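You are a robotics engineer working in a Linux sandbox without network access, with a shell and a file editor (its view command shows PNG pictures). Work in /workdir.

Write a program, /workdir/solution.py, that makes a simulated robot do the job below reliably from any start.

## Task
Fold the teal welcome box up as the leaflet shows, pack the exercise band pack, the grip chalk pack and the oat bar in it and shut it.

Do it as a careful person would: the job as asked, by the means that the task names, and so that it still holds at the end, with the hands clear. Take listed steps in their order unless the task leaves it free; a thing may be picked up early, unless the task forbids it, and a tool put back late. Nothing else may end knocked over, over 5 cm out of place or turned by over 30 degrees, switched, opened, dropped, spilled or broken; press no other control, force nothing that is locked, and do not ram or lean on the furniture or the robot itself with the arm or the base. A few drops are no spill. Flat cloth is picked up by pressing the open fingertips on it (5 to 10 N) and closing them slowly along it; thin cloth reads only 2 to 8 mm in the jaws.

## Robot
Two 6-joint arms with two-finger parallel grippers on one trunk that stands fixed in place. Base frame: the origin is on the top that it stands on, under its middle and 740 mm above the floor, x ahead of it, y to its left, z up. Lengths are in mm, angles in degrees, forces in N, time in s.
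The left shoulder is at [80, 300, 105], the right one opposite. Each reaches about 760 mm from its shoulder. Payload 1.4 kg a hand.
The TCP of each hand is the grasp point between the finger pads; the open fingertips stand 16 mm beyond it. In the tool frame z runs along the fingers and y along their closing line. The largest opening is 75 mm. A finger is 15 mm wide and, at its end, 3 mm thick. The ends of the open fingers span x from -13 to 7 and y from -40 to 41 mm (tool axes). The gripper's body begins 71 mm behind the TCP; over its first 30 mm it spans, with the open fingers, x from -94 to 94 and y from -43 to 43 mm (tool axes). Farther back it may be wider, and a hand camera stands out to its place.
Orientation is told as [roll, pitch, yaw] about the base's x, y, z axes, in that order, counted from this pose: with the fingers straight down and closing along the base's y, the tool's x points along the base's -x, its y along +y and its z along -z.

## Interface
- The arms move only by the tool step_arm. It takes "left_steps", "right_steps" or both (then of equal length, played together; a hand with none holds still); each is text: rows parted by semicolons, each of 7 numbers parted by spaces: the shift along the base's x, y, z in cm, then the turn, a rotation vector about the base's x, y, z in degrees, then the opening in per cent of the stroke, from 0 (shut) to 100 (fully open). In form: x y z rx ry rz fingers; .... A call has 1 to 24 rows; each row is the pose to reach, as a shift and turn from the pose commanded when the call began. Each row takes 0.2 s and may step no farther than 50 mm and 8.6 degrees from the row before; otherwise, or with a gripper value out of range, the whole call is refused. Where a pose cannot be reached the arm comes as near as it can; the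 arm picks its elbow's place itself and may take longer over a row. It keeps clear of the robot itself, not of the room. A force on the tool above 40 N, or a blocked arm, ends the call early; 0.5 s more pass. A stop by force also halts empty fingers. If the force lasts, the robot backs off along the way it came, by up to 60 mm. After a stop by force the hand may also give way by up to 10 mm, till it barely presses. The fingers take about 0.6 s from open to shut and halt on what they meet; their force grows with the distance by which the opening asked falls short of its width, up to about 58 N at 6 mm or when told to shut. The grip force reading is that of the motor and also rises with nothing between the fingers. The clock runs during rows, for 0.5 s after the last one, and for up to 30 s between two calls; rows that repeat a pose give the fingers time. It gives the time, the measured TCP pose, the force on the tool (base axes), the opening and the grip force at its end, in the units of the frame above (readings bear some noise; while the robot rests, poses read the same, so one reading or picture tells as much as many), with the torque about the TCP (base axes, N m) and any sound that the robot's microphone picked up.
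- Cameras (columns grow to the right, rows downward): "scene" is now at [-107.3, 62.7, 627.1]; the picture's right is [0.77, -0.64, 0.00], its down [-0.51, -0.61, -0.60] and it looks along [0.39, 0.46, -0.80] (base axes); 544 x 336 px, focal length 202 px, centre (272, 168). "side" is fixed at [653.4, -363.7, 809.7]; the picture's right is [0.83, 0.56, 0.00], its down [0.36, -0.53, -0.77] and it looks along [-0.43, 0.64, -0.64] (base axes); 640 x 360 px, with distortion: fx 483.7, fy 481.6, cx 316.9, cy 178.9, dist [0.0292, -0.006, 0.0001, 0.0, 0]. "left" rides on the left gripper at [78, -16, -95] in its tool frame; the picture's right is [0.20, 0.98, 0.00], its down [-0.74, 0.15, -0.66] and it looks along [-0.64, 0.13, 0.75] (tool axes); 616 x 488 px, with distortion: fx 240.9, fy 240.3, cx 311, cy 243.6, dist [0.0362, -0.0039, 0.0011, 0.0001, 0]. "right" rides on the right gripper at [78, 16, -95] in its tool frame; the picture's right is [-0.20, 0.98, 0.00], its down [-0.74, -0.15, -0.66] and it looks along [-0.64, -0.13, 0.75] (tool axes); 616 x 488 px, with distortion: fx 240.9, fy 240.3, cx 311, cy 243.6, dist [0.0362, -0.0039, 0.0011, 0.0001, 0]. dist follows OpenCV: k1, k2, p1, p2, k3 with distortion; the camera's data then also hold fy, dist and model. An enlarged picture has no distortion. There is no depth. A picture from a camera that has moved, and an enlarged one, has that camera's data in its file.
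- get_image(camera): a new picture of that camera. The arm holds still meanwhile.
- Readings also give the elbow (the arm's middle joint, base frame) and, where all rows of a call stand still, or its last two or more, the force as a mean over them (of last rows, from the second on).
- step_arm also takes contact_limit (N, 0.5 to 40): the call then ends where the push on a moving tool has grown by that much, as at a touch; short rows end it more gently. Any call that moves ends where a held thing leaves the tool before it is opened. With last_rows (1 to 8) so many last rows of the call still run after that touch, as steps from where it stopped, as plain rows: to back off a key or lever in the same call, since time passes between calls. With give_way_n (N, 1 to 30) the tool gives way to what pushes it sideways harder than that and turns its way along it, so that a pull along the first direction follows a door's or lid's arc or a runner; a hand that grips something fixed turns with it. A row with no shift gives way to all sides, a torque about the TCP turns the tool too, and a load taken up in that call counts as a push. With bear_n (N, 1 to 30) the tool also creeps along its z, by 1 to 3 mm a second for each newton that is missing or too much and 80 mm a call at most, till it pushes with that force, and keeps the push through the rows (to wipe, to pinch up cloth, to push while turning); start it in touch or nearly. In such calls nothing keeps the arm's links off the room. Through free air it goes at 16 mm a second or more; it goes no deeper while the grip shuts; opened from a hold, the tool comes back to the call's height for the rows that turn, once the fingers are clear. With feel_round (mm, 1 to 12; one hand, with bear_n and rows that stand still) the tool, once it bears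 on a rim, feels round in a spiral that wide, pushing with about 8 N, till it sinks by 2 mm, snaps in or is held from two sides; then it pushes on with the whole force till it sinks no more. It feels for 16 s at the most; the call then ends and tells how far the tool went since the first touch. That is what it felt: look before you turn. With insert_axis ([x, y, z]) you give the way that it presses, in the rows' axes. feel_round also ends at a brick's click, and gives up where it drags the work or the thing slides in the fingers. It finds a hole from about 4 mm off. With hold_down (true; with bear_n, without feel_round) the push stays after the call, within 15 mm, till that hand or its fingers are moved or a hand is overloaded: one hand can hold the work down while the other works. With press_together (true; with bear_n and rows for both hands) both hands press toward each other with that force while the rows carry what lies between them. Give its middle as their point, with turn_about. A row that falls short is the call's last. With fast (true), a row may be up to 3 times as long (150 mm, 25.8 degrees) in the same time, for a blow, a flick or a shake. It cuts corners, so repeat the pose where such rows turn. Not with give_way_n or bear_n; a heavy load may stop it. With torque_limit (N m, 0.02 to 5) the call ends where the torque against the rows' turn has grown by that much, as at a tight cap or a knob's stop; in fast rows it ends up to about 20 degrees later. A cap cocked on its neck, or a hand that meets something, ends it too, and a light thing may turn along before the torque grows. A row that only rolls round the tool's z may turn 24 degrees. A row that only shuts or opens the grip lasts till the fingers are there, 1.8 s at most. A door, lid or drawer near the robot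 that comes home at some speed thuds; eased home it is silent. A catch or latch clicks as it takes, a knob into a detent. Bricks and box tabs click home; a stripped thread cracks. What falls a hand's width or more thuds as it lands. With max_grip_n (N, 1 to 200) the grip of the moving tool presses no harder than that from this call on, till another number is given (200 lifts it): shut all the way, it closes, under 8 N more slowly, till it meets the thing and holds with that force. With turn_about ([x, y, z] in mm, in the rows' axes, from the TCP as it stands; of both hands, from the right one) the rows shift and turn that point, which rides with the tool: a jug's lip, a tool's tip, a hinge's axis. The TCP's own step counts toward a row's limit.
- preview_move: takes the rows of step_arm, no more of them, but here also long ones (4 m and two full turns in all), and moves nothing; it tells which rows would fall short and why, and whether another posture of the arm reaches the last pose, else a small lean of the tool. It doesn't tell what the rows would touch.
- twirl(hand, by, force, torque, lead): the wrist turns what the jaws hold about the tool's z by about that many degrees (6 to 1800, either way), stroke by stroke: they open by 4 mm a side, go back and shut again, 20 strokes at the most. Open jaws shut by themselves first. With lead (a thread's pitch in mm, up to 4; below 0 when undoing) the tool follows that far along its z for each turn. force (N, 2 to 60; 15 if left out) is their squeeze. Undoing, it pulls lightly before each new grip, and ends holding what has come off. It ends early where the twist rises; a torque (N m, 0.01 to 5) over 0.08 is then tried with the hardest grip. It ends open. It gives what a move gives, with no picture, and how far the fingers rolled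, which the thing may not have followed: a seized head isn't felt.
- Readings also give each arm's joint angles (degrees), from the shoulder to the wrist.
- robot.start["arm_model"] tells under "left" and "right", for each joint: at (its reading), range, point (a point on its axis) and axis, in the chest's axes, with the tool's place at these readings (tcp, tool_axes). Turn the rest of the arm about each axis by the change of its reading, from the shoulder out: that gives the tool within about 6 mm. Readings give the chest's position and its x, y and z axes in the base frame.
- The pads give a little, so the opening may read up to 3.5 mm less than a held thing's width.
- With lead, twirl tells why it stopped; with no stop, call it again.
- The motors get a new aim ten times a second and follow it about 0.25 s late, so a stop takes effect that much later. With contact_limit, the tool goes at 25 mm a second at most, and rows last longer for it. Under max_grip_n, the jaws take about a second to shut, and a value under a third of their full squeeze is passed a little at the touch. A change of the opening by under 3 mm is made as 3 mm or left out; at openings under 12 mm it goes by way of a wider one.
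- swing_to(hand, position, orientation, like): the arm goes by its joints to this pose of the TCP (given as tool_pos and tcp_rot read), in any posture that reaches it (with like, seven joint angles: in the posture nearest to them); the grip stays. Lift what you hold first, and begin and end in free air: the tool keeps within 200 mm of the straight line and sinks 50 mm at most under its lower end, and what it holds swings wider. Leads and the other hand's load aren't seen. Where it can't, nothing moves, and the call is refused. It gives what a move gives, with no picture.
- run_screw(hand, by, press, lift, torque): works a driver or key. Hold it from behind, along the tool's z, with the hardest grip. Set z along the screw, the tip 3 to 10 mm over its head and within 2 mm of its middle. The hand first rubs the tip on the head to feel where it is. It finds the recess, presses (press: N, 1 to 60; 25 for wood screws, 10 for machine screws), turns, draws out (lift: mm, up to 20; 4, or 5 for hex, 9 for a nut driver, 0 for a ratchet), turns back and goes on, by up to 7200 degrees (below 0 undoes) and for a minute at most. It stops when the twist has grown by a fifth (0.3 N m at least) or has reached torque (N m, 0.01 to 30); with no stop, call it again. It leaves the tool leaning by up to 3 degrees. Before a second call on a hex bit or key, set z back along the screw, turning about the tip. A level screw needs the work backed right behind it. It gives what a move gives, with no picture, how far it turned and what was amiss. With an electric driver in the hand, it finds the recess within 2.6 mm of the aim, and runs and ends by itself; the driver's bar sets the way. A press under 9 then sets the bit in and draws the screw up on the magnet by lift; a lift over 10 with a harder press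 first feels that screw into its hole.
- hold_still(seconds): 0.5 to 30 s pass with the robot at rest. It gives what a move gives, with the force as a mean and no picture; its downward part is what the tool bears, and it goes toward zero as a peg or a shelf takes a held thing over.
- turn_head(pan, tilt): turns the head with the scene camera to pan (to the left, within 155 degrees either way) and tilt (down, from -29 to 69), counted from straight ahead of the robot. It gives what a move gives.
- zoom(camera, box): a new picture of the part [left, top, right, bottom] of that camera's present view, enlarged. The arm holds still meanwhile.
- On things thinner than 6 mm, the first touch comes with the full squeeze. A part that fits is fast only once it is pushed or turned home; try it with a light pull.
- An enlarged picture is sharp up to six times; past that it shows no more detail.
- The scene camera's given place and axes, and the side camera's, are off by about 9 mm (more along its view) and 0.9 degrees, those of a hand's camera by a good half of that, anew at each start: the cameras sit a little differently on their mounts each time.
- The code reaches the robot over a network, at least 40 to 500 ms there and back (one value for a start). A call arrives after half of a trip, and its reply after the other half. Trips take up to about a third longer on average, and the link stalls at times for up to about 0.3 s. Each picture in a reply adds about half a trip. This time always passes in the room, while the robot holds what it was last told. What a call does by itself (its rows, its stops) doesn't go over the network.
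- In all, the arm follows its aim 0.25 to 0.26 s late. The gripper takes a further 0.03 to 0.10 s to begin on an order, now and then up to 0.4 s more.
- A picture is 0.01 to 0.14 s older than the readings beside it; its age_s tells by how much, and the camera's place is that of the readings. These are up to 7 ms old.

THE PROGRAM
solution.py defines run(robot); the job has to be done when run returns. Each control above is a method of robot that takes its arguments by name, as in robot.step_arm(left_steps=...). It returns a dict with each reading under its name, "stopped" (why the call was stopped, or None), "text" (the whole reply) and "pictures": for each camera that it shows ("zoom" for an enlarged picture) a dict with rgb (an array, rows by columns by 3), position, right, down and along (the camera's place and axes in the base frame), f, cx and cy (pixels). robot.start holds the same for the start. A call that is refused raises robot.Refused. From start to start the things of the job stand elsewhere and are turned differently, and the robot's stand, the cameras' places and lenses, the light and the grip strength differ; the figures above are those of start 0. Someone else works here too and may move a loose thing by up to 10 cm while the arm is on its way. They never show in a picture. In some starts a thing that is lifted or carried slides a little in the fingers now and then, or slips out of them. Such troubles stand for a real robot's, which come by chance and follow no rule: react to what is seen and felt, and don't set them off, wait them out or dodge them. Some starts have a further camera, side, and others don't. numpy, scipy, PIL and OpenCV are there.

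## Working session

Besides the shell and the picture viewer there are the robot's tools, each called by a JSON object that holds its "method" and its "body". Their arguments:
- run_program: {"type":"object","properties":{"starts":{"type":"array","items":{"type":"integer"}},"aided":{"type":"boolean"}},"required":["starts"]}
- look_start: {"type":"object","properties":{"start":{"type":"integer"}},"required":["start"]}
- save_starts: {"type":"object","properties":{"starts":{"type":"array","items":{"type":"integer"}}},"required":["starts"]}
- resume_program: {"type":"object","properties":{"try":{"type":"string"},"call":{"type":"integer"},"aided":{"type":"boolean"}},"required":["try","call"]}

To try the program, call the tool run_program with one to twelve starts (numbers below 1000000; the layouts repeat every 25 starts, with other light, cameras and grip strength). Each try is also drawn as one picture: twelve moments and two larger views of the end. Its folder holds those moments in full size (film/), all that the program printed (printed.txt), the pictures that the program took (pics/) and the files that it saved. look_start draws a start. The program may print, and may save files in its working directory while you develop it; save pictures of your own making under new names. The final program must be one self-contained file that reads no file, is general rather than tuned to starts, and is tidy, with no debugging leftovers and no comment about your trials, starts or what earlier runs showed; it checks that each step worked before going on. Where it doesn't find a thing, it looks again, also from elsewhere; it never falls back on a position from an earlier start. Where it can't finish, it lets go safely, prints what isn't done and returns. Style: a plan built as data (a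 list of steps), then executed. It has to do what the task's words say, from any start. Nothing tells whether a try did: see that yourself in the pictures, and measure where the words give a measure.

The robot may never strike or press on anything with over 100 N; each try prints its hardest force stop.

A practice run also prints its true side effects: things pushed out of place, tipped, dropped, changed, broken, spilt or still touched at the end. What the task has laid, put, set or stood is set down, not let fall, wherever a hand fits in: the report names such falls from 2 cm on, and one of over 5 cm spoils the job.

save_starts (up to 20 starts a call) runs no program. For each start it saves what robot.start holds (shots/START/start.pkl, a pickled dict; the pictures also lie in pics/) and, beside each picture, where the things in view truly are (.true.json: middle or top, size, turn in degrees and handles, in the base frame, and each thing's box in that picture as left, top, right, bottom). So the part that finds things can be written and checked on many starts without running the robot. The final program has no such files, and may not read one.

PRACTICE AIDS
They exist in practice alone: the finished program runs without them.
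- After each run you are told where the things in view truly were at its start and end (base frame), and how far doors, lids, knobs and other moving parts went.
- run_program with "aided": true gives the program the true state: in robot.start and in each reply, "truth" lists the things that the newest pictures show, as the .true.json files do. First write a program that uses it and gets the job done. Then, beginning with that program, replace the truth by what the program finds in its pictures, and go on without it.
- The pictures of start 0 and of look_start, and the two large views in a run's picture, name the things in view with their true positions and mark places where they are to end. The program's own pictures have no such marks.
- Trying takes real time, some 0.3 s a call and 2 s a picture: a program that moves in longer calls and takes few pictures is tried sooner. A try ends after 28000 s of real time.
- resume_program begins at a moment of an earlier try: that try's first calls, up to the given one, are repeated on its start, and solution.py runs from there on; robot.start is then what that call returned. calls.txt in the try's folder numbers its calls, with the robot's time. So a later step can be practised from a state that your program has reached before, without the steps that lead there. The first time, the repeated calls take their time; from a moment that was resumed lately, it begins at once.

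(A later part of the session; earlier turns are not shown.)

```bash
cd /workdir && cat src/b_arm.py
```

```text
# ---------------------------------------------------------------------- arms

JOINTS = [0, 1, 3, 4, 5, 6]
TIP = 16.0
# Spread of an arm's unknown errors: camera mount, joint zeros, foot.
ARM_SPREAD = np.r_[[4.5] * 3, [0.4] * 3, 0.7, 0.7, 0.7, 2.2, 2, 2.5, 8, 2.5, 2.5, 0.4, 0.7, 0.3]
STIFFNESS = vec(80, 80, 80, 10, 10, 10)
SAG = vec(0, 0.05, 0.03, 0.26, 0.45, 0)      # degrees that a link yields to one N m
PLAY = vec(0.17, 0.04, 0.01, 0.07, 0.11, 0.1)
HAND_BALLS = np.array([[-3, 0, 4, 13], [-14, 0, -18, 22], [-20, 0, -45, 30], [-55, 0, -50, 30], [-43, 0, -115, 33], [-43, 0, -155, 34],
                       [90, 0, -111, 32], [45, 0, -118, 18], [10, 0, -120, 14], [-80, 0, -98, 20]]
                      + [[x, y, -73, 26] for x in (-12, -43, -74) for y in (-25, 25)], float)
POST_BALLS = np.array([[0, 0, 20, 50]] + [[-0.2 * z, 0, z, 28] for z in range(70, 500, 40)], float)


def room(a, b):
    """The least distance between two sets of balls."""
    return (np.linalg.norm(a[:, None, :3] - b[None, :, :3], axis=2) - a[:, None, 3] - b[None, :, 3]).min()


class Arm:
    """One arm: its model, its measured errors and what it was last told."""

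    def __init__(self, hand, start):
        m = start["arm_model"][hand]
        chest = np.round(np.array(start["chest position"]) / 5) * 5
        self.hand = hand
        self.at = np.array(m["at"])[JOINTS]
        self.lo, self.hi = (np.array(m["range"])[JOINTS] + [1.5, -1.5]).T
        self.points = np.array(m["point"])[JOINTS] + chest
        self.axes = np.array([unit(m["axis"][j]) for j in JOINTS])
        self.tcp = np.array(m["tcp"]) + chest
        self.tool = frame(m["tool_axes"][2], m["tool_axes"][1])
        cam = start["pictures"][hand]
        self.lens = {k: v for k, v in cam.items() if k != "rgb"}
        self.mount = self.tool.T @ (cam["position"] - self.tcp), self.tool.T @ cam_axes(cam)
        self.err = np.zeros(len(ARM_SPREAD))
        self.q = self.at.copy()          # joints as read
        self.aim = self.at.copy()        # joints as wanted
        self.told = self.at.copy()       # joints as commanded
        self.way = np.zeros(6)           # the way each joint last moved, -1 to 1
        self.lag = np.ones((2, 6))       # friction lag as a share of the usual one, for each way
        self.grip = 100.0
        self.push = np.zeros(3)          # the force that the fingertips are to exert

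    def chain(self, q):
        """Tool pose, joint points and joint axes of the faultless arm."""
        R, t, P, A = np.eye(3), np.zeros(3), [], []
        for point, axis, a in zip(self.points, self.axes, np.radians(q - self.at)):
            P.append(R @ point + t)
            A.append(R @ axis)
            R = R @ cv2.Rodrigues(axis * a)[0]
            t = P[-1] - R @ point
        return R @ self.tcp + t, R @ self.tool, np.array(P), np.array(A)

    def load(self, q):
        """Rough gravity torques at the joints."""
        pitch = q[1] + q[2] + q[3]
        elbow = 5.0 * sind(q[1] + q[2] - 13) + sind(pitch)
        return vec(0, elbow + 8.5 * sind(q[1]), elbow, sind(pitch) * (0.8 + sind(q[4])), -0.7 * cosd(pitch) * cosd(q[4]), 0)

    def pose(self, q=None, err=None, way=None):
        """Where the tool truly is at these joint readings."""
        q, e = self.q if q is None else q, self.err if err is None else err
        load = self.load(q)
        true = q + e[6:12] + SAG * (load - [0, 7, 5, 0, 0, 0])
        true[3] += 0.15 * np.tanh(8 * load[3])
        if way is not None:
            true -= PLAY * way
        p, R = self.chain(true)[:2]
        B = rot(e[15:18])
        return B @ (p - self.points[0]) + self.points[0] + e[12:15], B @ R

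    def tip(self, q=None):
        """The point between the fingertips, and the tool's axes."""
        p, R = self.pose(q)
        return p + R[:, 2] * TIP, R

    def camera(self, q=None, err=None, way=None):
        e = self.err if err is None else err
        p, R = self.pose(q, e, way)
        return p + R @ (self.mount[0] + e[:3]), R @ rot(e[3:6]) @ self.mount[1]

    def solve(self, p, R, q=None, turn_weight=150.0):
        """Joint readings that bring the fingertips to a pose, and by how much they miss it."""
        q = np.array(self.aim if q is None else q)
        w, tried = np.r_[1, 1, 1, [turn_weight] * 3], []
        for _ in range(40):
            at, A = self.tip(q)
            miss = np.r_[p - at, cv2.Rodrigues(R @ A.T)[0].ravel()] * w
            tried.append((q, np.linalg.norm(miss)))
            if np.abs(miss).max() < 0.05:
                break
            t, A, points, axes = self.chain(q)
            jac = np.vstack([np.cross(axes, t + A[:, 2] * TIP - points).T, axes.T]) * w[:, None]
            while True:
                step = np.degrees(np.linalg.solve(jac.T @ jac + 10 * np.eye(6), jac.T @ miss))
                at_limit = ((q <= self.lo) & (step < 0)) | ((q >= self.hi) & (step > 0))
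                if not jac[:, at_limit].any():
                    break
                jac[:, at_limit] = 0
            if np.abs(step).max() < 0.003:
                break
            q = np.clip(q + step * min(1, 20 / np.abs(step).max()), self.lo, self.hi)
        return min(tried, key=lambda found: found[1])

    def reach(self, p, R):
        """Like solve, but from a natural posture instead of the present one."""
        yaw = heading(p - 190 * R[:, 2] - self.points[0])
        q = vec(yaw * self.axes[0][2], 10, 100, 60, 90, 0)
        roll = wrap(heading(rot_z(-yaw) @ R[:, 1]) - 90) * self.axes[5][2]
        q[5] = np.clip(roll, -110, 110)
        return self.solve(np.asarray(p, float), R, q)

    def spheres(self, q):
        """Balls (x, y, z, radius) that roughly fill the hand, and those that fill the arm up to the forearm."""
        p, R, P, A = self.chain(q)
        hand = [[*(p + R @ ball[:3]), ball[3]] for ball in HAND_BALLS]
        hand += [[*P[3], 38], [*(P[4] + A[4] * 20 * np.sign(A[4] @ (P[4] - P[5]))), 38]]
        limbs = [[*(P[0] * [1, 1, 0] + [0, 0, 45]), 42]]
        limbs += [[*(P[1] + (P[2] - P[1]) * t), 37] for t in np.linspace(0, 1, 7)]
        limbs += [[*(P[2] + (P[3] - P[2]) * t), 35] for t in (0.2, 0.4, 0.6, 0.8)]
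        return np.array(hand), np.array(limbs)

    def friction(self, q):
        """The usual lag of each joint behind its command."""
        shoulder, elbow = np.abs(self.load(q)[1:3])
        return vec(0.5, 0.45 + 0.1 * shoulder, 0.6 + 0.1 * elbow, 0.92, 0.95, 0.97)

    def command(self, q, way, push):
        """The joints to command so that the arm stands at q and its fingertips exert push."""
        p, R, points, axes = self.chain(q)
        torque = np.cross(axes, p + R[:, 2] * TIP - points) @ push / 1000
        return q + np.degrees(torque / STIFFNESS) + way * self.friction(q) * np.where(way > 0, self.lag[1], self.lag[0])

    def give(self):
        """The matrix of how far the fingertips yield to one newton."""
        p, R, points, axes = self.chain(self.aim)
        levers = np.cross(axes, p + R[:, 2] * TIP - points)
        return levers.T @ (levers / STIFFNESS[:, None]) / 1000

    def learn(self, moved):
        """Refine the friction lag from where a free move came to rest."""
        lag = (self.told - self.q) * self.way / self.friction(self.q)
        for j in np.nonzero((np.abs(moved) > 1.5) & (np.abs(self.way) > 0.99) & (np.abs(lag - 1) < 0.9))[0]:
            k = int(self.way[j] > 0)
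            gap = lag[j] - self.lag[k, j]
            self.lag[k, j] += 0.3 * gap
            self.lag[1 - k, j] += 0.1 * gap

    def line(self, poses, step=25.0, turn=6.0):
        """Rows (joints, opening, push) along straight lines through poses (p, R[, opening[, push]])."""
        q, grip, push, rows = self.aim, self.grip, self.push, []
        p, R = self.tip(q)
        for goal in poses:
            grip = goal[2] if len(goal) > 2 and goal[2] is not None else grip
            before, push = push, np.array(goal[3] if len(goal) > 3 else (0, 0, 0), float)
            dp, dr = goal[0] - p, rotvec(goal[1] @ R.T)
            n = int(max(np.linalg.norm(dp) / step, np.linalg.norm(dr) / turn) * 0.999) + 1
            for k in range(1, n + 1):
                q, miss = self.solve(p + dp * k / n, rot(dr * k / n) @ R, q, 40.0)
                if miss > 12:
                    raise Trouble(f"the {self.hand} arm does not reach {np.round(goal[0])}")
                rows.append((q, grip, before + (push - before) * k / n))
            p, R = goal[:2]
        return rows

    def arc(self, goal, grip=None, start=None):
        """Rows that turn all joints evenly to the goal's joints."""
        start = self.aim if start is None else start
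        ends = [self.chain(start + (goal - start) * k / 6)[:2] for k in range(7)]
        n = max(max(np.linalg.norm(b[0] - a[0]) / 36, np.linalg.norm(rotvec(b[1] @ a[1].T)) / 6.5)
                for a, b in zip(ends, ends[1:]))
        n = int(6 * n) + 1
        return [(start + (goal - start) * k / n, self.grip if grip is None else grip, np.zeros(3)) for k in range(1, n + 1)]


class Body:
    """The robot: plays joint rows on both arms and keeps the newest readings."""

    def __init__(self, robot):
        self.robot = robot
        self.arms = {h: Arm(h, robot.start) for h in HANDS}
        self.reply = robot.start
        self.heard = ""

    def note(self, reply):
        self.reply = reply
        self.heard += reply["text"].lower()
        for h, arm in self.arms.items():
            arm.q = np.array(reply[h + "_joint angles"])[JOINTS]
        return reply

    def gap(self, hand):
        return self.reply[hand + "_finger_gap"]

    def clearance(self, hand, q, other=None):
        """Room between an arm at joints q and the rest of the robot."""
        mate = self.arms["right" if hand == "left" else "left"]
        own, limbs = self.arms[hand].spheres(q)
        rest = np.vstack([*mate.spheres(mate.aim if other is None else other), POST_BALLS])
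        return min(room(own, limbs[:7]), room(np.vstack([own, limbs]), rest))

    def play(self, free=False, **rows):
        """Play rows, each joint led by its friction lag, and let the joints settle. With free, nothing is being touched."""
        options = {k: rows.pop(k) for k in list(rows) if k not in HANDS}
        n = max(len(r) for r in rows.values())
        last = {h: (self.arms[h].aim, self.arms[h].told, self.arms[h].way) for h in rows}
        began = {h: self.arms[h].aim for h in rows}
        plan = []
        for k in range(n):
            goal, parts = {}, 1
            for h, r in rows.items():
                arm, (q0, told0, way) = self.arms[h], last[h][:3]
                q, grip, push = r[min(k, len(r) - 1)]
                way = np.clip(way + (q - q0) / 0.12, -1, 1)
                goal[h] = (q, arm.command(q, way, push), way, grip, push)
                (p0, R0), (p1, R1) = arm.chain(told0)[:2], arm.chain(goal[h][1])[:2]
                parts = max(parts, int(max(np.linalg.norm(p1 - p0) / 47, np.linalg.norm(rotvec(R1 @ R0.T)) / 8.3)) + 1)
            for i in range(1, parts + 1):
                plan.append({h: (*(a + (b - a) * i / parts for a, b in zip(last[h][:2], goal[h][:2])), *goal[h][2:])
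                             for h in rows})
            last = goal
        plan += plan[-1:] * (3 if free else 2)
        for k in range(0, len(plan), 24):
            part, text = plan[k:k + 24], {}
            for h in rows:
                arm = self.arms[h]
                p0, R0 = arm.chain(arm.told)[:2]
                poses = [(*arm.chain(row[h][1])[:2], row[h][3]) for row in part]
                text[h + "_steps"] = "; ".join(
                    " ".join(f"{v:.3f}" for v in (*(p - p0) / 10, *rotvec(R @ R0.T), np.clip(g, 0, 100))) for p, R, g in poses)
            reply = self.note(self.robot.step_arm(**text, **options))
            stopped = reply["stopped"] or ("out of reach" if "out of reach" in reply["text"] else None)
            for h in rows:
                arm = self.arms[h]
                arm.aim, arm.told, arm.way, arm.grip, arm.push = part[-1][h]
                if stopped:
                    arm.aim, arm.told, arm.way, arm.push = arm.q.copy(), arm.q.copy(), np.zeros(6), np.zeros(3)
            if reply["stopped"]:
                self.regain([h for h in HANDS if h not in rows])
            if stopped:
                return stopped
        if free:
            for h in rows:
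                self.arms[h].learn(self.arms[h].aim - began[h])
        return None

    def regain(self, hands):
        """A stop sets the command of an idle hand, too, to where it is: give it back its push."""
        for h in hands:
            arm = self.arms[h]
            rows = [(arm.aim, arm.grip, arm.push * part) for part in (0.4, 0.7, 1)]
            arm.told, arm.way, arm.push = arm.q.copy(), np.zeros(6), np.zeros(3)
            for _ in range(4):
                if np.linalg.norm(rows[-1][2]) < 0.5 or not self.play(**{h: rows}):
                    break

    def anchor(self, hand):
        """Command a free hand to where it is, so that no error of the relative steps is carried along."""
        arm = self.arms[hand]
        q = arm.q.copy()
        try:
            self.note(self.robot.swing_to(hand=hand, position=list(self.reply[hand + "_tool_pos"]),
                                          orientation=list(self.reply[hand + "_tcp_rot"]), like=list(self.reply[hand + "_joint angles"])))
        except self.robot.Refused:
            return
        arm.aim, arm.told, arm.way = q, q.copy(), np.zeros(6)

    def trim(self, *hands, within=1.2):
        """Nudge free hands that came to rest off their aim."""
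        for _ in range(3):
            rows = {}
            for h in hands:
                arm = self.arms[h]
                off = arm.aim - arm.q
                if np.linalg.norm(arm.tip(arm.aim)[0] - arm.tip()[0]) > within or np.abs(off).max() > 1.0:
                    for j in np.nonzero((off * arm.way > 0.08) & (np.abs(arm.way) > 0.99))[0]:
                        k = int(arm.way[j] > 0)
                        arm.lag[k, j] = min(2.0, arm.lag[k, j] + abs(off[j]) / arm.friction(arm.q)[j])
                    arm.way = np.where(np.abs(off) > 0.08, np.sign(off), 0.5 * arm.way)
                    rows[h] = [(arm.aim, arm.grip, arm.push)]
            if not rows:
                return
            self.play(**rows)
```

```bash
cd /workdir && cat src/g_pack.py
```

```text
# ------------------------------------------------------------------- packing

# Each pack's size, the hue of its wrapper with the usual spread, and a saturation that only the wrapper has.
PACKS = {"exercise band pack": (vec(95, 42, 17), 122, 32, 0.35),
         "grip chalk pack": (vec(55, 40, 17), 220, 17, 0.4),
         "oat bar": (vec(100, 32, 16), 21, 11, 0.5)}
CORNERS = np.array([(x, y, z) for x in (-0.5, 0.5) for y in (-0.5, 0.5) for z in (0, 1)])
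AROUND = np.array([(cosd(a), sind(a)) for a in range(0, 360, 10)])


def find_pack(cam, name, foot):
    """Fit a pack that stands at height foot to the patch of its colour. Returns (x, y, yaw) and the misfit in mm, or None."""
    size, hue, spread, strong = PACKS[name]
    eye, level = cam["position"], foot + size[2]
    low = np.maximum(eye[:2] - 450, [-250, -400])
    X, Y = np.meshgrid(np.arange(low[0], eye[0] + 450), np.arange(low[1], eye[1] + 450), indexing="ij")
    view = np.nan_to_num(sample(cam["rgb"].astype(np.float32) / 255, project(cam, np.dstack([X, Y, X * 0 + level]))))
    h, s, v = cv2.split(cv2.cvtColor(cv2.GaussianBlur(view, (0, 0), 0.8), cv2.COLOR_RGB2HSV))
    patches, pure = {}, (np.abs(wrap(h - hue)) < spread) & (s > strong)
    for least, wide in product((0.25, 0.35, 0.45, 0.55), (0.7, 1, 1.25, 1.5, 1.7)):
        mask = (np.abs(wrap(h - hue)) < spread * wide) & (s > least) & (v > 0.1)
        mask = cv2.morphologyEx(mask.astype(np.uint8), cv2.MORPH_OPEN, np.ones((2, 2)))
        labels = cv2.connectedComponents(cv2.dilate(mask, np.ones((21, 21))))[1] * mask
        areas, cores = np.bincount(labels.ravel()), np.bincount(labels.ravel(), pure.ravel())
        for k in np.nonzero((areas > 300) & (areas < 12000) & (cores > 0.2 * areas))[0]:
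            patch = np.argwhere(labels == k).astype(np.float32)
            patches[tuple(((cv2.convexHull(patch)[:, 0] + low - 0.5) @ AROUND.T).max(0))] = patch
    best = None
    for seen, patch in patches.items():
        along = np.linalg.eigh(np.cov(patch.T))[1][:, 1]

        def miss(x):
            rays = (CORNERS * size) @ rot_z(x[2]).T + [x[0], x[1], foot] - eye
            return ((eye + rays * (level - eye[2]) / rays[:, 2:])[:, :2] @ AROUND.T).max(0) - seen - x[3]

        for yaw in heading(along) + vec(0, 60, 120):
            fit = least_squares(lambda x: np.r_[miss(x), 3 * x[3]], [*(patch.mean(0) + low), yaw, 0], loss="soft_l1", max_nfev=15)
            misfit = np.sqrt(np.mean(fit.fun ** 2))
            if best is None or misfit < best[1]:
                best = fit.x[:3], misfit
    return best


BOARD = 8
PACK_GRIP = 6
STOW_GRIP = leaning(5, 0, 90)
PACK_VIEW = vec(-20, 42, 92)
LOOKOUTS = [(270, 75), (260, 105), (260, 45), (380, 90), (380, 60), (380, 115), (240, 10), (200, -25), (200, 70)]      # reach and heading


class Packer(Folder):
    """The left hand stacks the packs in the middle of the box."""

    load = None

    def over(self, spot, height, beyond=0):
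        """Fingertips over a pack at (x, y, yaw), with the jaws across it and the camera toward the shoulder."""
        inward = heading(self.arms["left"].points[0][:2] - spot[:2])
        A = leaning(0, 0, inward + wrap(2 * (spot[2] - inward)) / 2)
        return vec(*spot[:2], height) - beyond * A[:, 0], A

    def spot_pack(self, name):
        """Find a pack with the hand camera, and end with the open hand above it."""
        def find(p, A):
            self.go("left", p, A, 100)
            cam = self.hand_view("left")
            return min((find_pack(cam, name, foot) or (None, 99) for foot in (BOARD, 0)), key=lambda found: found[1])

        for reach, angle in LOOKOUTS:
            with suppress(Trouble):
                spot, misfit = find(*self.over(vec(*(self.arms["left"].points[0] + rot_z(angle) @ EX * reach)[:2], angle), 105))
                for allowed in (3, 3, 5, 8):
                    if misfit > 15:
                        break
                    before = spot
                    spot, misfit = find(*self.over(before, 90, 18))
                    print('  pack',name,spot,round(misfit,1))
                    if misfit < allowed and np.linalg.norm(spot[:2] - before[:2]) < 20:
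                        return spot
        raise Trouble(f"the {name} is not to be seen")

    def holds(self):
        return self.load is not None and -7 < self.gap("left") - PACKS[self.load][0][1] < 4

    def grasp(self, name, p, A):
        """Shut the jaws gently on a pack, with the fingertips at p."""
        arm, self.load = self.arms["left"], name
        self.play(left=arm.line([(p, A), (p, A, min(100, (PACKS[name][0][1] + 12) / 0.75))]))
        self.play(left=[(arm.aim, 0, arm.push)], max_grip_n=PACK_GRIP)
        print('  shut',self.gap('left'),self.reply['left_finger_force'])

    def let_go(self):
        arm = self.arms["left"]
        self.play(left=[(arm.aim, (PACKS[self.load][0][1] + 5) / 0.75, arm.push)], max_grip_n=200)
        self.load = None

    def pick(self, name):
        """Take a pack up from where it lies outside the box. Returns how far its middle is from the fingers, toward the camera."""
        arm, size, spot = self.arms["left"], PACKS[name][0], self.spot_pack(name)

        def spare(beyond):
            q = arm.reach(*self.over(spot, 10, beyond))[0]
            return min(self.clearance("left", q), self.box_room("left", q, 100), 8) - abs(beyond) / 100

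        beyond = max(size[0] * vec(0, 0.1, 0.22, -0.1, -0.22), key=spare)
        (p, A), wide = self.over(spot, 0, beyond), min(100, (size[1] + 26) / 0.75)
        self.play(free=True, left=arm.line([(p + 40 * EZ, A, wide)]), max_grip_n=200)
        self.trim("left", within=2)
        self.play(left=arm.line([(p + 16 * EZ, A), (p, A, wide, -EZ)], 8))
        p[2] = arm.tip()[0][2]
        found = find_pack(self.hand_view("left"), name, min(p[2], BOARD))
        print('  touch',p,arm.tip()[0],beyond,found)
        along, across, _ = vec(*(found[0] - arm.tip()[0])[:2], 0) @ A if found else (99, 99, 0)
        if p[2] < BOARD + 8 and abs(along - beyond) < 12 and abs(across) < 12:
            self.grasp(name, p + 3 * EZ, A)
        self.play(left=arm.line([(p + 15 * EZ, A), (p + 36 * EZ, A)], 12))
        if not self.holds():
            raise Trouble(f"the {name} is not in the jaws")
        return along

    def bring_pack(self, name):
        """Carry the held pack low over the table, and then over the side wall."""
        def toward(y, z):
            return lambda: self.play(left=arm.arc(arm.reach(*self.keyed(vec(-25, y, z), STOW_GRIP)[:2])[0]))

        self.use("left")
        arm = self.arms["left"]
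        for leg in (toward(230, 42), self.observe, toward(175, 70),
                    lambda: self.move("left", *[(P, STOW_GRIP) for P in (vec(-15, 150, 80), vec(-12, 30, 80), vec(0, -4, 72))])):
            if not self.holds() or leg():
                raise Trouble(f"the {name} does not get to the box")

    def stow(self, floor, offset):
        """Set the held pack down in the middle of the box, at height floor."""
        A, P = STOW_GRIP, vec(3, max(-2 - offset, -10 - floor), floor)
        self.trim("left")
        look(self,'over',['left'])
        self.move("left", (P + 14 * EZ, A), (P + 5 * EZ, A), step=8)
        look(self,'down',['left'])
        P = self.felt("left")
        self.let_go()
        look(self,'open',['left'])
        self.move("left", (P + EZ - A[:, 2] * 20, A), (P - A[:, 2] * (78 - P[2]), A), step=12)
        self.move("left", (vec(-22, 30, 84), A), (PACK_VIEW, A, 75), step=30)

    def see_packed(self, name, floor):
        """The middle of a pack in box axes if it is in the box, else None; and whether it lies flat and clear of the lid's flaps."""
        self.use("left")
        self.go_to("left", PACK_VIEW, STOW_GRIP, 75)
        found = find_pack(self.hand_view("left"), name, floor)
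        if found is None or found[1] > 20:
            return None, False
        middle = rot_z(-self.box[2]) @ vec(*(found[0] - self.box)[:2], 0)
        corners = middle + (CORNERS * PACKS[name][0]) @ rot_z(found[0][2] - self.box[2]).T
        print('  packed',name,middle,found,items(self))
        return middle if (np.abs(middle) < (54, 88, 1)).all() else None, found[1] < 5 and (np.abs(corners) < (40, 69, 99)).all()

    def regrip(self, name, middle, floor):
        """Lift a pack that lies askew in the box. Returns how far its middle is from the fingers."""
        P = vec(np.clip(middle[0], -5, 5), np.clip(middle[1], -45, 45), floor + 5)
        self.move("left", (P * [1, 1, 0] + 80 * EZ, STOW_GRIP, 72), (P, STOW_GRIP), step=12)
        self.grasp(name, *self.keyed(P, STOW_GRIP)[:2])
        self.move("left", (P + 18 * EZ, STOW_GRIP), (vec(3, -2, floor + 23), STOW_GRIP), step=12)
        return middle[1] - P[1]

    def set_down(self):
        """Lower a pack that is still held on to what lies under it, clear of the side wall."""
        self.use("left")
        arm, P = self.arms["left"], self.felt("left")
        if P[2] > 60 and abs(P[1]) < 160:
            self.move("left", (vec(-25, 190, P[2]), STOW_GRIP))
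        p, R = arm.tip()
        self.play(left=arm.line([(p * [1, 1, 0] + 8 * EZ, R)], 8), contact_limit=6)
        self.let_go()
```

```bash
cd /workdir && cat src/i_job.py
```

```text
# ------------------------------------------------------------------ the plan

def either(*creases, angles):
    """Guesses in which each crease takes each of the angles."""
    return [dict(zip(creases, values)) for values in product(angles, repeat=len(creases))]


def side_guesses(hand):
    """The states of a side: rolled home, sprung open, half rolled, raised and flat."""
    return [{hand + " wall": wall, hand + " top": top, hand + " inner": inner}
            for wall, top, inner in ((90, 85, 95), (52, 51, 60), (50, 45, 35), (50, 40, 15), (48, 0, 0), (25, 0, 0), (0, 0, 0))]


LID_GUESSES = [{"lid": lid, "tuck": tuck} for lid, tuck in ((90, 90), (78, 98), (65, 104), (50, 75), (48, 55), (30, 68), (10, 65), (2, 48))]


class Job(Closer):
    """The steps. Each one looks whether it has worked, and can be begun again from where it failed."""

    again = 0         # how often the present step has failed
    taken = None      # the pack that was last taken toward the box

    def attempt(self, what, action, *args):
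        for k in range(ATTEMPTS):
            self.again = k
            try:
                action(self, *args)
                return True
            except (Trouble, self.robot.Refused, ValueError, cv2.error) as trouble:
                print(f"Could not {what}: {trouble}.")
                failed(self)
                self.back_off()
        return False

    def back_off(self):
        """Let go of everything, the hand that presses least first, and park both hands."""
        for hand in sorted(HANDS, key=lambda h: np.linalg.norm(self.arms[h].push)):
            arm = self.arms[hand]
            with suppress(Trouble, self.robot.Refused):
                if hand == "left" and self.holds():
                    self.set_down()
                if self.box_room(hand, arm.q, arm.grip) < 40:
                    self.release(hand, max(36, self.gap(hand)) if self.gap(hand) > 1 else 0, 65)
            with suppress(Trouble, self.robot.Refused):
                self.park(hand)
        self.load = None

    def require(self, least, *creases):
        for name in creases:
            if self.folds.get(name, 0) < least:
                raise Trouble(f"the {name} is not folded far enough")

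    def clear_view(self):
        self.play(free=True, left=self.arms["left"].line([(vec(240, 420, 110), rot_z(30) @ DOWN)]),
                  right=self.arms["right"].line([(vec(250, -330, 85), rot_z(60) @ DOWN)]))

    def measure(self, hand):
        self.views = [view for view in self.views if view[0] != hand]
        self.lay_out(70, (15, 30, 10))
        self.survey(hand)
        self.park(hand)
        self.find_blank()
        self.adjust()
        print(hand, len(self.views), 'moved', self.places[-1] - self.places[-2], self.arms[hand].err, self.robot.angles())
        if (np.abs(self.places[-1] - self.places[-2]) > (1.5, 1.5, 0.4)).any():
            raise Trouble("the flat box moved while it was measured")

    def see_walls(self):
        self.observe({"front": 10, "back": 10, "lid": 8, "tuck": 5}, either("front", "back", angles=(75, 40, 0)))

    def stand_walls(self):
        self.leeway = 25
        if self.folds:
            self.see_walls()
        if max(self.folds.values(), default=0) < 20:
            self.lay_out(40, (5, 14, 5))
        elif self.folds["front"] > 40 > self.folds["back"]:
            self.bring_box(40, 36, -90, (6, 35, 4))
        if self.folds.get("back", 0) < 25:
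            self.pin("right", vec(5, -10, 3), mirrored(pointing(180, 45, 180), -1), 20)
        else:
            self.pin("right", vec(10, 10, 3), pointing(-90, 30, -90), 20)
        if self.folds.get("front", 0) < 40:
            self.lift_front()
            self.observe({"front": 10}, either("front", angles=(60, 30, 0)))
            self.require(40, "front")
        self.bend_wall("front", "left")
        P, A = self.felt("left"), self.wall_way("front", 135)[1]
        self.move("left", (P, A, 0, vec(4, 0, -6)))
        self.unpin("right")
        self.move("left", (P, A, 0, vec(4, 0, -11)))
        if self.folds.get("back", 0) < 40:
            self.lift_lid()
            self.observe({"back": 10, "lid": 5, "tuck": 3}, either("back", angles=(60, 30, 0)))
            self.require(40, "back")
        self.bend_wall("back", "right")
        self.dwell(25)
        self.let_up(left="front", right="back")
        self.park(*HANDS)
        self.see_walls()
        self.require(66, "front", "back")

    def bring_box(self, inside, y=0, yaw=0, within=(10, 20, 7)):
        """Bring the box's middle so far inside the table's edge. At yaw 0 its front wall faces the robot."""
        goal = vec(self.edge - inside, y, yaw)
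        for _ in range(5):
            self.observe({"front": 5, "back": 5, "lid": 3, "tuck": 3}, place=(15, 15, 6))
            if (np.abs(wrap(self.box - goal)) < within).all():
                return
            self.carry(goal)
        raise Trouble("the box does not come into place")

    def see_ears(self, hand):
        ears = [f"{hand} {wall} ear" for wall in ("back", "front")]
        self.observe({"front": 4, "back": 4, **dict.fromkeys(ears, 12)}, either(*ears, angles=(90, 60, 30, 0)))
        angle = ear_angle(self.close_up(self.to_base(0, 0, 30), 270), self.box, self.folds, hand)
        self.folds[ears[1]] = angle or min(self.folds[ears[1]], 30)
        print('  ear',angle,self.robot.angles())
        return ears

    def fold_ears(self, hand):
        if self.again:
            self.see_ears(hand)
        self.bring_box(67)
        self.pin(other(hand), vec(0, 30, 3), pointing(-90, 28, -90), 18)
        for wall in ("back", "front"):
            if self.folds.get(f"{hand} {wall} ear", 0) < 82:
                self.observe({"front": 4, "back": 4})
                self.fold_ear(wall, hand)
        self.park(hand)
        self.unpin(other(hand))
        self.park(other(hand))
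        self.require(82, *self.see_ears(hand))

    def see_side(self, hand):
        self.observe({"front": 4, "back": 4, "lid": 3, hand + " wall": 6, hand + " top": 8, hand + " inner": 8}, side_guesses(hand))

    def roll_over(self, hand):
        """Roll a side over its ears, while the other hand holds the box and stands a leaning wall upright."""
        mate = other(hand)
        leans, curl = self.folds.get(mate + " wall", 0) < 80, sum(self.folds.get(f"{hand} {part}", 0) for part in ("top", "inner"))
        if leans and curl > 35:
            self.hold_back(mate)
        else:
            self.hold_front(mate)
            self.set_front(mate, 0, 6)
        if curl > 35:
            self.observe({"front": 3, "back": 3, hand + " wall": 8})
            return self.regain_side(hand, curl)
        self.observe({"front": 3, "back": 3})
        self.raise_side(hand)
        self.roll_half(hand)
        if not leans:
            return self.roll_home(hand)
        self.ease_side(hand)
        self.release(mate)
        self.folds.update({"front": 83, hand + " wall": 80, hand + " top": 66, hand + " inner": 22})
        self.observe({"front": 4, "back": 4, "lid": 3})
        self.hold_back(mate)
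        return self.roll_home(hand, wall=74)

    def close_side(self, hand):
        if self.again:
            self.see_side(hand)
        if self.folds.get(hand + " wall", 0) < 80:
            self.heard = ""
            self.bring_box(67)
            self.roll_over(hand)
            self.seat_side(hand)
            self.release(other(hand), 46, 70)
        elif not self.clicked():
            self.seat_side(hand)
        self.park(*HANDS)
        self.see_side(hand)
        self.require(80, hand + " wall")
        self.press_side(hand)
        self.park(hand)
        if not self.clicked():
            raise Trouble("the side wall's tabs did not click home")

    def make_room(self):
        """Slide the box away from where a lost pack may lie against it."""
        if self.box[1] > -55:
            self.park("left")
            self.carry(vec(self.edge - 90, -80, 0))
            self.observe(place=(15, 15, 6))

    def put_in(self, name):
        floor = 3 + sum(PACKS[n][0][2] for n in list(PACKS)[:list(PACKS).index(name)])
        self.observe()
        middle = self.see_packed(name, floor)[0] if self.taken == name else None
        if middle is None:
            if self.taken == name:
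                self.make_room()
            offset = self.pick(name)
            self.taken = name
            print(items(self))
            self.bring_pack(name)
        else:
            offset = self.regrip(name, middle, floor)
        self.stow(floor, offset)
        middle, flat = self.see_packed(name, floor)
        if middle is None or not flat and self.again < 4:
            raise Trouble(f"the {name} does not lie flat in the box")

    def see_flaps(self, *creases):
        self.observe({"lid": 4, "tuck": 4, **dict.fromkeys(creases, 12)}, either(*creases, angles=(95, 50, 0)), at=(30, 0, 90))

    def fold_lid_wing(self, hand):
        if self.again:
            self.see_flaps(hand + " wing")
        self.park(*HANDS)
        self.bring_box(90)
        self.hold_tuck(other(hand))
        self.observe(at=(30, 0, 90))
        self.fold_wing(hand)
        self.park(hand)
        self.release(other(hand), 44, 50)
        self.park(other(hand))
        self.see_flaps(hand + " wing")
        self.require(88, hand + " wing")

    def fold_tuck(self):
        if self.again:
            self.see_flaps("tuck")
        self.hold_tuck("left")
        self.crease_tuck("left")
        self.park("left")
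        self.observe({"lid": 4, "tuck": 12}, either("tuck", angles=(48, 25, 0)), at=(30, 0, 90))
        self.require(38, "tuck")

    def see_lid(self):
        """Look at the lid from the side, where any gap shows."""
        self.use("left")
        self.go_to("left", vec(-15, 140, 130), leaning(0, 52, 90), 75)
        if not self.match(self.hand_view("left"), self.box, {"box": (8, 8, 3), "lid": 8, "tuck": 8}, LID_GUESSES):
            self.observe({"lid": 8, "tuck": 8}, LID_GUESSES, at=(0, 0, 60))
            raise Trouble("the lid is not to be seen from the side")
        self.park("left")

    def shut_lid(self):
        if self.again:
            self.see_lid()
        x, _, z = on_panel("tuck", self.folds, 268, 0, 1.5)
        if x < -56 or z > 60:
            self.shut("left")
        else:
            self.press_lid("left")
        self.park("right")
        self.see_lid()
        self.require(83, "lid")
        self.require(80, "tuck")


ATTEMPTS = 8
PLAN = [("clear the view", Job.clear_view),
        *[(f"measure the {h} arm on the flat box", Job.measure, h) for h in HANDS],
        ("stand the front and back walls up", Job.stand_walls),
        *[(f"fold the {h} ears in", Job.fold_ears, h) for h in HANDS],
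        *[(f"roll the {h} wall over", Job.close_side, h) for h in HANDS],
        ("draw the box nearer", Job.bring_box, 90),
        *[(f"pack the {name}", Job.put_in, name) for name in PACKS],
        *[(f"fold the {h} wing in", Job.fold_lid_wing, h) for h in HANDS],
        ("fold the tuck in", Job.fold_tuck),
        ("shut the lid", Job.shut_lid)]


def run(robot):
    job = Job(robot)
    for k, step in enumerate(PLAN):
        if not job.attempt(*step):
            print("Not done: " + "; ".join(what for what, *_ in PLAN[k:]) + ".")
            return
    print("The box is folded, packed and shut.")
```

```bash
cd /workdir && cat src/f_fold.py
```

```text
# ------------------------------------------------------------------- folding

def other(hand):
    return "right" if hand == "left" else "left"


def ramp(a, start, end):
    return float(np.clip((a - start) / (end - start), 0, 1))


def between(table, a):
    """The row of a table, less its first column, where that column is a."""
    table = np.array(table, float)
    return [np.interp(a, table[:, 0], column) for column in table.T[1:]]


def touching(name, folds, point, A):
    """Where shut fingertips with axes A touch the outer face of a panel, those axes, and the face's inward normal."""
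    R, t = panel_pose(name, folds)
    n = R @ EZ
    return R @ vec(*point, 0) + t - n * (6.5 * abs(n @ A[:, 0]) + 3 * abs(n @ A[:, 1])), A, n


def leaning(ahead, inward, camera):
    """Axes of fingers that point so many degrees toward +x and -y, with the camera at a heading."""
    azimuth = heading([ahead, -inward])
    return pointing(azimuth, np.hypot(ahead, inward), camera + 90 - azimuth)


def beside(P, A, gap):
    """The middle of the jaws when the tip of the finger on the -y side is at P."""
    return P + A[:, 1] * np.sign(A[1, 1]) * gap / 2


FRONT_GRIP = leaning(0, 28, 90)
SIDE_GRIP = leaning(33, 0, 180)


class Folder(Hands):
    def pin(self, hand, P, A, force):
        """Hold the card down at P with the shut fingers."""
        arm = self.arms[hand]
        self.use(hand)
        self.go_to(hand, P + 42 * EZ, A, 0)
        self.move(hand, (P + 10 * EZ, A))
        self.trim(hand)
        self.move(hand, (P + EZ, A), (P, A, 0, -6 * EZ), step=5)
        for _ in range(5):
            lack = force - self.reply[hand + "_ft_force"][2]
            if lack < 2:
                break
            self.play(**{hand: [(arm.aim, arm.grip, arm.push - min(lack, 6) * EZ)]})

    def unpin(self, hand, height=60):
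        arm = self.arms[hand]
        p, R = arm.tip()
        self.play(**{hand: arm.line([(p, R), (p + EZ * 12, R), (p + EZ * height - R[:, 2] * [20, 20, 0], R)])})

    def sweep(self, hand, way, angles, force, most=12, chunk=3):
        """Lead the fingertips along way(angle), which gives their place, their axes, the direction
        in which the card resists, and perhaps their gap and a push across the way.

        Each push grows with the fingertips' lag in its direction."""
        def stiffness(direction):
            direction = self.keyed(P, A, 0, direction)[3]
            return 1 / (direction @ self.arms[hand].give() @ direction)

        parts, share = [angles[k:k + chunk] for k in range(0, len(angles), chunk)], 1.0
        for k, part in enumerate(parts + [angles[-1:]] * 3):
            ways = [(*way(a), 0, 0)[:5] for a in part]
            stopped = self.move(hand, *[(P, A, gap, force * along + share * across) for P, A, along, gap, across in ways])
            P, A, along, _, across = ways[-1]
            lag = P - self.felt(hand)
            look(self,'sweep %d f%.1f s%.2f lag%.1f/%.1f'%(part[-1],force,share,lag@along,lag@unit(across) if np.any(across) else 0),[hand])
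            if stopped:
                continue
            if k >= len(parts) - 1 and (lag @ along < 2 or force >= most):
                break
            force = float(np.clip(force + 0.8 * (lag @ along) * stiffness(along), 0, most))
            if np.any(across):
                share = float(np.clip(share + 0.6 * (lag @ across) * stiffness(unit(across)) / (across @ across), 0.5, 1.15))

    def follow(self, hand, way, angles):
        """Go along way(angle) without pushing."""
        self.move(hand, *[way(a)[:2] for a in angles])

    def carry(self, goal):
        """Take the box by its front wall and bring it toward goal (x, y, yaw), as far as a wrist can turn.

        Once the sides hold that wall upright, the jaws open only halfway, which keeps them off the packs."""
        start, turn, options = self.box.copy(), wrap(goal[2] - self.box[2]), []

        def held(box, y, roll, z=37):
            return rot_z(box[2]) @ vec(-54, y, z) + [*box[:2], 0], pointing(box[2], 0, roll)

        for hand, y, roll, by in [(h, y, r, t) for h in HANDS for y in (-32, 32) for r in (0, 180) for t in (turn, turn - 360 * np.sign(turn))]:
            arm, way = self.arms[hand], []
            q, miss = arm.reach(*held(start, y, roll, 77))
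            for t in np.linspace(0, 1, 19) if miss < 7 else ():
                box = start + vec(*(goal[:2] - start[:2]), by) * t
                q, miss = arm.solve(*held(box, y, roll), q)
                if miss > 1 or abs(q[5]) > 110 or min(self.clearance(hand, q), self.limb_room(hand, q, box)) < 15:
                    break
                way.append(box)
            if way:
                options.append((abs(wrap(goal[2] - way[-1][2])) + np.linalg.norm(goal[:2] - way[-1][:2]) + abs(by) / 100, hand, y, roll, way))
        if not options:
            raise Trouble("no hand reaches the front wall")
        _, hand, y, roll, way = min(options, key=lambda option: option[0])
        arm, (p, R) = self.arms[hand], held(start, y, roll, 22)
        aside = rot_z(start[2]) @ EX * min(0, 22 - 57.5 * cosd(self.folds["front"]))
        wide, spring = (50, 0) if all(self.folds.get(h + " wall", 0) > 80 for h in HANDS) else (100, 10)
        self.go(hand, p + aside + 55 * EZ, R, wide)
        self.play(**{hand: arm.line([(p + aside, R), (p, R, 45), (p + 5 * EZ, R, 25), (p + 11 * EZ, R, 0), (p + 12 * EZ, R, 0)])})
        self.play(**{hand: arm.line([held(box, y, roll, 34) for box in way], 14, 5)})
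        self.box = way[-1].copy()
        p, R = held(self.box, y, roll, 34)
        self.play(**{hand: arm.line([(p, R, g) for g in (20, 0.6 * wide, wide, wide)] + [(p - rot_z(self.box[2]) @ EX * spring + 50 * EZ, R)])})
        self.park(hand)

    def dwell(self, seconds):
        """A crease that is held bent for a while springs back less."""
        self.note(self.robot.hold_still(seconds=seconds))

    def lift_front(self):
        """Lift the overhanging end of the front wall, so that it stays partly up."""
        A = pointing(0, 60, 0)

        def way(a):
            R, t = panel_pose("front", {"front": a})
            return R @ vec(-93 - 8 * ramp(a, 30, 70), 66, -3 - 11 * ramp(a, 30, 0)) + t, A, R @ EZ

        self.use("left")
        self.go_to("left", vec(-138, 66, 25), A, 0)
        self.move("left", (vec(-132, 66, -20), A), (vec(-93, 66, -21), A))
        look(self,'under',['left'])
        self.sweep("left", way, np.arange(3, 118, 6), 3, 8)
        self.move("left", *[way(a)[:2] for a in range(105, 34, -10)], (vec(-115, 60, 32), A))
        self.folds["front"] = 60

    def lift_lid(self):
        """Lift the overhanging tuck, so that the back wall rises with the lid and stays partly up."""
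        A = pointing(180, 60, 180)

        def way(a):
            R, t = panel_pose("tuck", {"back": a, "lid": min(a, 10)})
            return R @ vec(252, 62, 6 * ramp(a, 20, 60) - 9) + t, pointing(180, *between([(0, 60), (70, 58), (120, 40)], a), 180), R @ EZ

        self.use("left")
        self.go_to("right", vec(292, 62, 25), A, 0)
        self.move("right", (vec(288, 62, -26), A), (vec(252, 62, -24), A))
        self.sweep("right", way, np.arange(0, 115, 6), 1, 3)
        self.dwell(3)
        self.move("right", *[way(a)[:2] for a in range(105, 34, -10)], (vec(230, 40, 80), A))
        self.folds["back"] = 60

    def wall_way(self, wall, a):
        A = pointing(0, 62, 0) if wall == "front" else pointing(180, *between([(70, 62), (135, 42)], a), 180)
        return touching(wall, {wall: a}, (-98, 18) if wall == "front" else (100, 0), A)

    def bend_wall(self, wall, hand):
        """Bend a wall that is partly up over as far as it goes."""
        self.use("left")
        P, A, _ = self.wall_way(wall, 50)
        self.go_to(hand, P * [1.4, 1, 1], A, 0)
        self.sweep(hand, lambda a: self.wall_way(wall, a), np.arange(51, 136, 6), 3, 7)
        self.folds[wall] = 135

    def let_up(self, **walls):
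        """Let the walls that the hands hold bent rise again."""
        rows = {}
        for hand, wall in walls.items():
            P, A, _ = self.wall_way(wall, 55)
            keys = [(self.felt(hand), self.wall_way(wall, 135)[1])] + [self.wall_way(wall, a)[:2] for a in range(125, 54, -10)]
            rows[hand] = self.arms[hand].line([self.keyed(*key) for key in keys + [(P * [1.4, 1, 1.2], A)]])
            self.folds[wall] = 80
        self.play(**rows)

    def ear_way(self, wall, e):
        leans = {"front": [(45, -45, 30, 0), (80, -56, 35, -4), (125, -58, 34, -4), (150, -70, 27, -10)],
                 "back": [(-15, -124, 38, 34), (0, -106, 41, 16), (25, -90, 42, 0), (50, -63, 45, -27), (80, -45, 43, -45), (100, -43, 43, -45), (130, -27, 45, -48)]}
        name = f"left {wall} ear"
        return touching(name, {wall: self.folds[wall], name: e}, (70 if wall == "back" else -70, 125), pointing(*between(leans[wall], e)))

    def fold_ear(self, wall, hand, until=160, seconds=10):
        """Push an ear round and hold it overbent."""
        def way(e):
            return self.ear_way(wall, e)

        self.use(hand)
        name = f"{hand} {wall} ear"
        start = self.folds.get(name, 0) - 22
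        P, A, _ = way(start)
        self.go_to(hand, P - A[:, 2] * 45, A, 0)
        self.move(hand, (P, A))
        self.sweep(hand, way, np.linspace(start + 10, until, int((until - start) / 9)), 1.5, 5, 4)
        self.dwell(seconds)
        self.follow(hand, way, range(until - 10, 59, -10))
        P, A, _ = way(60)
        self.move(hand, (P - A[:, 2] * 50, A))
        self.folds[name] = 88

    def hold_front(self, hand):
        """Pinch the front wall, which stands it upright."""
        self.use(hand)
        A, P = FRONT_GRIP, on_panel("front", self.folds, -88, 51, 1.5)
        self.go_to(hand, P + [-6, 0, 0] - A[:, 2] * 50, A, 44)
        self.move(hand, (P + [-6, 0, -3], A), (P + [-3, 0, -3], A, 30), (P + [0, 0, -3], A, 15), *[(vec(-54.5, 51, 33), A, 0)] * 3)
        if not 1 < self.gap(hand) < 5:
            raise Trouble("the front wall is not in the jaws")
        self.folds["front"] = 90

    def set_front(self, hand, height, force=0):
        """Lift the box by the pinched front wall, or press it on the table."""
        self.use(hand)
        key = vec(-54, 51, 33 + height), FRONT_GRIP, 0
        self.move(hand, key, *[(*key, -f * EZ) for f in (force / 4, force / 2)], step=8)
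        if force:
            self.move(hand, (*key, -force * EZ))

    def release(self, hand, gap=50, height=50):
        """Stop pressing, open the jaws and draw the hand back."""
        arm = self.arms[hand]
        p, R = arm.tip()
        self.play(**{hand: arm.line([(p, R), (p, R, min(gap / 0.75, max(25, arm.grip))), *[(p, R, gap / 0.75)] * 2])}, max_grip_n=200)
        self.play(**{hand: arm.line([(p, R, gap / 0.75), (p - R[:, 2] * height, R)])})

    def lid_corner(self, angle, away=0):
        """Jaws astride the lid, just above its crease, while the back wall stands at an angle."""
        A = rot(-EY * (angle - 90)) @ pointing(-90, 62, 90)
        return on_panel("lid", {"back": angle}, 127, 66, 1.5) - A[:, 2] * away, A

    def hold_back(self, hand):
        """Pinch the lid's lower corner, stand the back wall upright and press the box on the table."""
        self.use(hand)
        first = self.folds["back"]
        self.go_to(hand, *self.lid_corner(first, 70), 50)
        self.move(hand, self.lid_corner(first))
        self.trim(hand)
        look(self,'astride',[hand])
        self.move(hand, *[(*self.lid_corner(first), gap) for gap in (30, 15, 0, 0)])
        look(self,'pinch',[hand])
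        if not 1 < self.gap(hand) < 5:
            raise Trouble("the lid is not in the jaws")
        self.move(hand, *[self.lid_corner(a) for a in np.linspace(first, 90, 6)], *[(*self.lid_corner(90), 0, -f * EZ) for f in (3, 6)])
        look(self,'upright',[hand])
        self.folds["back"] = 90

    def rise_way(self, w):
        """The back of the inner finger lifts the free edge of the side's flap."""
        R, t = panel_pose("left wall", {"left wall": w})
        ahead, inward, gap, under, back = between([(0, -10, 50, 0, 12, 10), (30, -5, 45, 0, 12, 9), (60, 10, 30, 20, 10, 5), (88, 20, 20, 60, 9, 2.5)], w)
        A = leaning(ahead, inward, 180)
        return beside(R @ vec(-18 * ramp(w, 90, 40), 208 - under, -back) + t, A, gap), A, R @ EZ, gap

    def roll_way(self, a, wall=89, hug=False):
        """The inner finger rolls the inner wall over, while the outer finger comes to hold the outer wall.

        With hug, it holds that wall from the start."""
        top = min(90, 0.62 * a)
        R, t = panel_pose("left inner", {"left wall": wall, "left top": top, "left inner": a - top})
        P = R @ vec(0, 198 + 6 * ramp(a, 60, 140) - 7 * hug * ramp(a, 145, 105), 0) + t + [-7 * ramp(a, 0, 80), 2.5 * max(0, cosd(a)), 0]
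        ahead, inward, outer = between([(0, 20, 20, 150), (45, 28, 20, 116), (90, 33, 16, 104), (120, 33, 10, 93), (148, 33, 0, 90), (158, 33, 1, 89), (172, 33, 8, 89), (180, 33, 5, 89)], a)
        if hug:
            inward, outer = inward + 11 * ramp(a, 140, 105), min(outer, 90)
        A, gap = leaning(ahead, inward, 180), min(70, (outer + 89 - wall - P[1]) / cosd(inward))
        return beside(P, A, gap), A, R @ EZ, gap

    def raise_side(self, hand):
        """Raise a side's flap. If it lies low, the other hand lifts the box, so that a finger gets under it."""
        start = max(9, self.folds.get(hand + " wall", 0) - 13)
        self.set_front(other(hand), 32 if start == 9 else 0)
        self.use(hand)
        P, A = self.rise_way(start)[:2]
        self.go_to(hand, P + [0, 35, 25], A, 0)
        self.move(hand, (P + [0, 30, 0], A))
        self.trim(hand)
        look(self,'before',[hand])
        self.move(hand, (P, A))
        look(self,'under',[hand])
        self.set_front(other(hand), 0, 11)
        self.use(hand)
        look(self,'down',[hand])
        self.sweep(hand, self.rise_way, np.linspace(start + 3, 92, 16), 1.2, 2.5, 4)

    def regain_side(self, hand, curl):
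        """Take hold of a flap that is partly rolled and has sprung outward, stand it up again and roll it home.

        A well curled flap would slip off the inner finger, so it is hugged and curled further first."""
        hug = curl > 66
        until = max(106, curl + 8) if hug else 92

        def way(t):
            P, A, n, gap = self.roll_way(curl + (until - curl) * ramp(t, 0, 1 - 0.55 * hug), hug=hug)
            lean, crease = EX * (self.folds[hand + " wall"] - 89) * (1 - t), vec(0, 88.3, 1.5)
            P, A = rot(lean) @ (beside(P, A, -gap) - crease) + crease, rot(np.maximum(lean, -36) * hug) @ A
            return beside(P, A, gap), A, rot(lean) @ (-EY if hug else n), gap

        self.use(hand)
        P, A, n, gap = way(-0.1 if hug else -0.2)
        self.go_to(hand, P - A[:, 2] * (35 if hug else 45) - 5 * n, A, 72)
        self.move(hand, (P - 5 * n, A))
        look(self,'regain',[hand])
        self.sweep(hand, way, np.linspace(0, 1, 12), 0.5 if hug else 2, 3)
        self.roll_home(hand, until, hug=hug)

    def roll_half(self, hand):
        self.use(hand)
        self.sweep(hand, self.roll_way, np.linspace(8, 92, 10), 2, 3, 5)

    def ease_side(self, hand):
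        """Let the outer wall lean out a little, so that the back wall can pass its edge."""
        self.use(hand)
        self.move(hand, *[(P, A, gap, 2.5 * n) for wall in (84, 79, 74) for P, A, n, gap in [self.roll_way(92, wall)]])

    def roll_home(self, hand, start=92, wall=89, hug=False):
        self.use(hand)
        for part in np.linspace(start + 2, 180, 18).reshape(-1, 3):
            keys = [(P, A, gap, 2.5 * ramp(a, 170, 130) * n) for a in part for P, A, n, gap in [self.roll_way(a, wall + (89 - wall) * ramp(a, 88, 108), hug)]]
            if self.move(hand, *keys):
                self.move(hand, keys[-1])
            look(self,'roll %d'%part[-1],[hand])
        for inward in (0, 10, 0, 12, 0):
            self.move(hand, *[(vec(-7, 85, 10), leaning(33, inward, 180), 0)] * 2, max_grip_n=200)
            look(self,'squeeze %d'%inward,[hand])
            if self.gap(hand) < 11 and not inward:
                break
        if not 7 < self.gap(hand) < 11:
            raise Trouble("the side wall does not go home")
        self.folds.update({hand + " wall": 90, hand + " top": 80, hand + " inner": 100})

    def clicked(self):
        return self.heard.count("click") >= 2

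    def seat_side(self, hand):
        """Slide the gently shut jaws down the side wall, which draws its tabs into their slots, and let go."""
        self.use(hand)
        arm, P, A = self.arms[hand], vec(-14, 85, 25), SIDE_GRIP
        if np.linalg.norm(self.felt(hand) - P) > 50:
            self.go_to(hand, P - A[:, 2] * 65, A, 36)
            self.move(hand, (P, A))
        for _ in range(3):
            self.move(hand, *[(self.felt(hand), A, 17)] * 2, (P, A), max_grip_n=200)
            look(self,'ajar',[hand])
            self.play(**{hand: [(arm.aim, 0, arm.push)]}, max_grip_n=3)
            for force in (4, 8, 12):
                self.move(hand, (P - 0.6 * force * EZ, A, 0, -force * EZ))
                look(self,'seat %d'%force,[hand])
                if self.clicked():
                    break
            self.move(hand, (self.felt(hand), A))
            if self.clicked():
                break
        self.move(hand, (self.felt(hand), A, 17), max_grip_n=200)
        self.release(hand, 40, 65)
        look(self,'let go',[hand])

    def press_side(self, hand):
        """Press on the top of a side wall till its tabs click home, which also squares the box."""
        self.use(hand)
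        A, P = leaning(22, 0, 90), vec(0, 83, 61)
        self.go_to(hand, P + [-12, 0, 29], A, 0)
        self.move(hand, (P + 9 * EZ, A))
        self.trim(hand)
        look(self,'above',[hand])
        for force in (4, 9, 15, 21):
            astray = (P - self.felt(hand)) * [1, 1, 0]
            self.move(hand, (P, A, 0, 0.4 * astray - force * EZ), step=5)
            look(self,'press %d'%force,[hand])
            if force >= 15 and self.clicked():
                break
        self.unpin(hand, 35)
```

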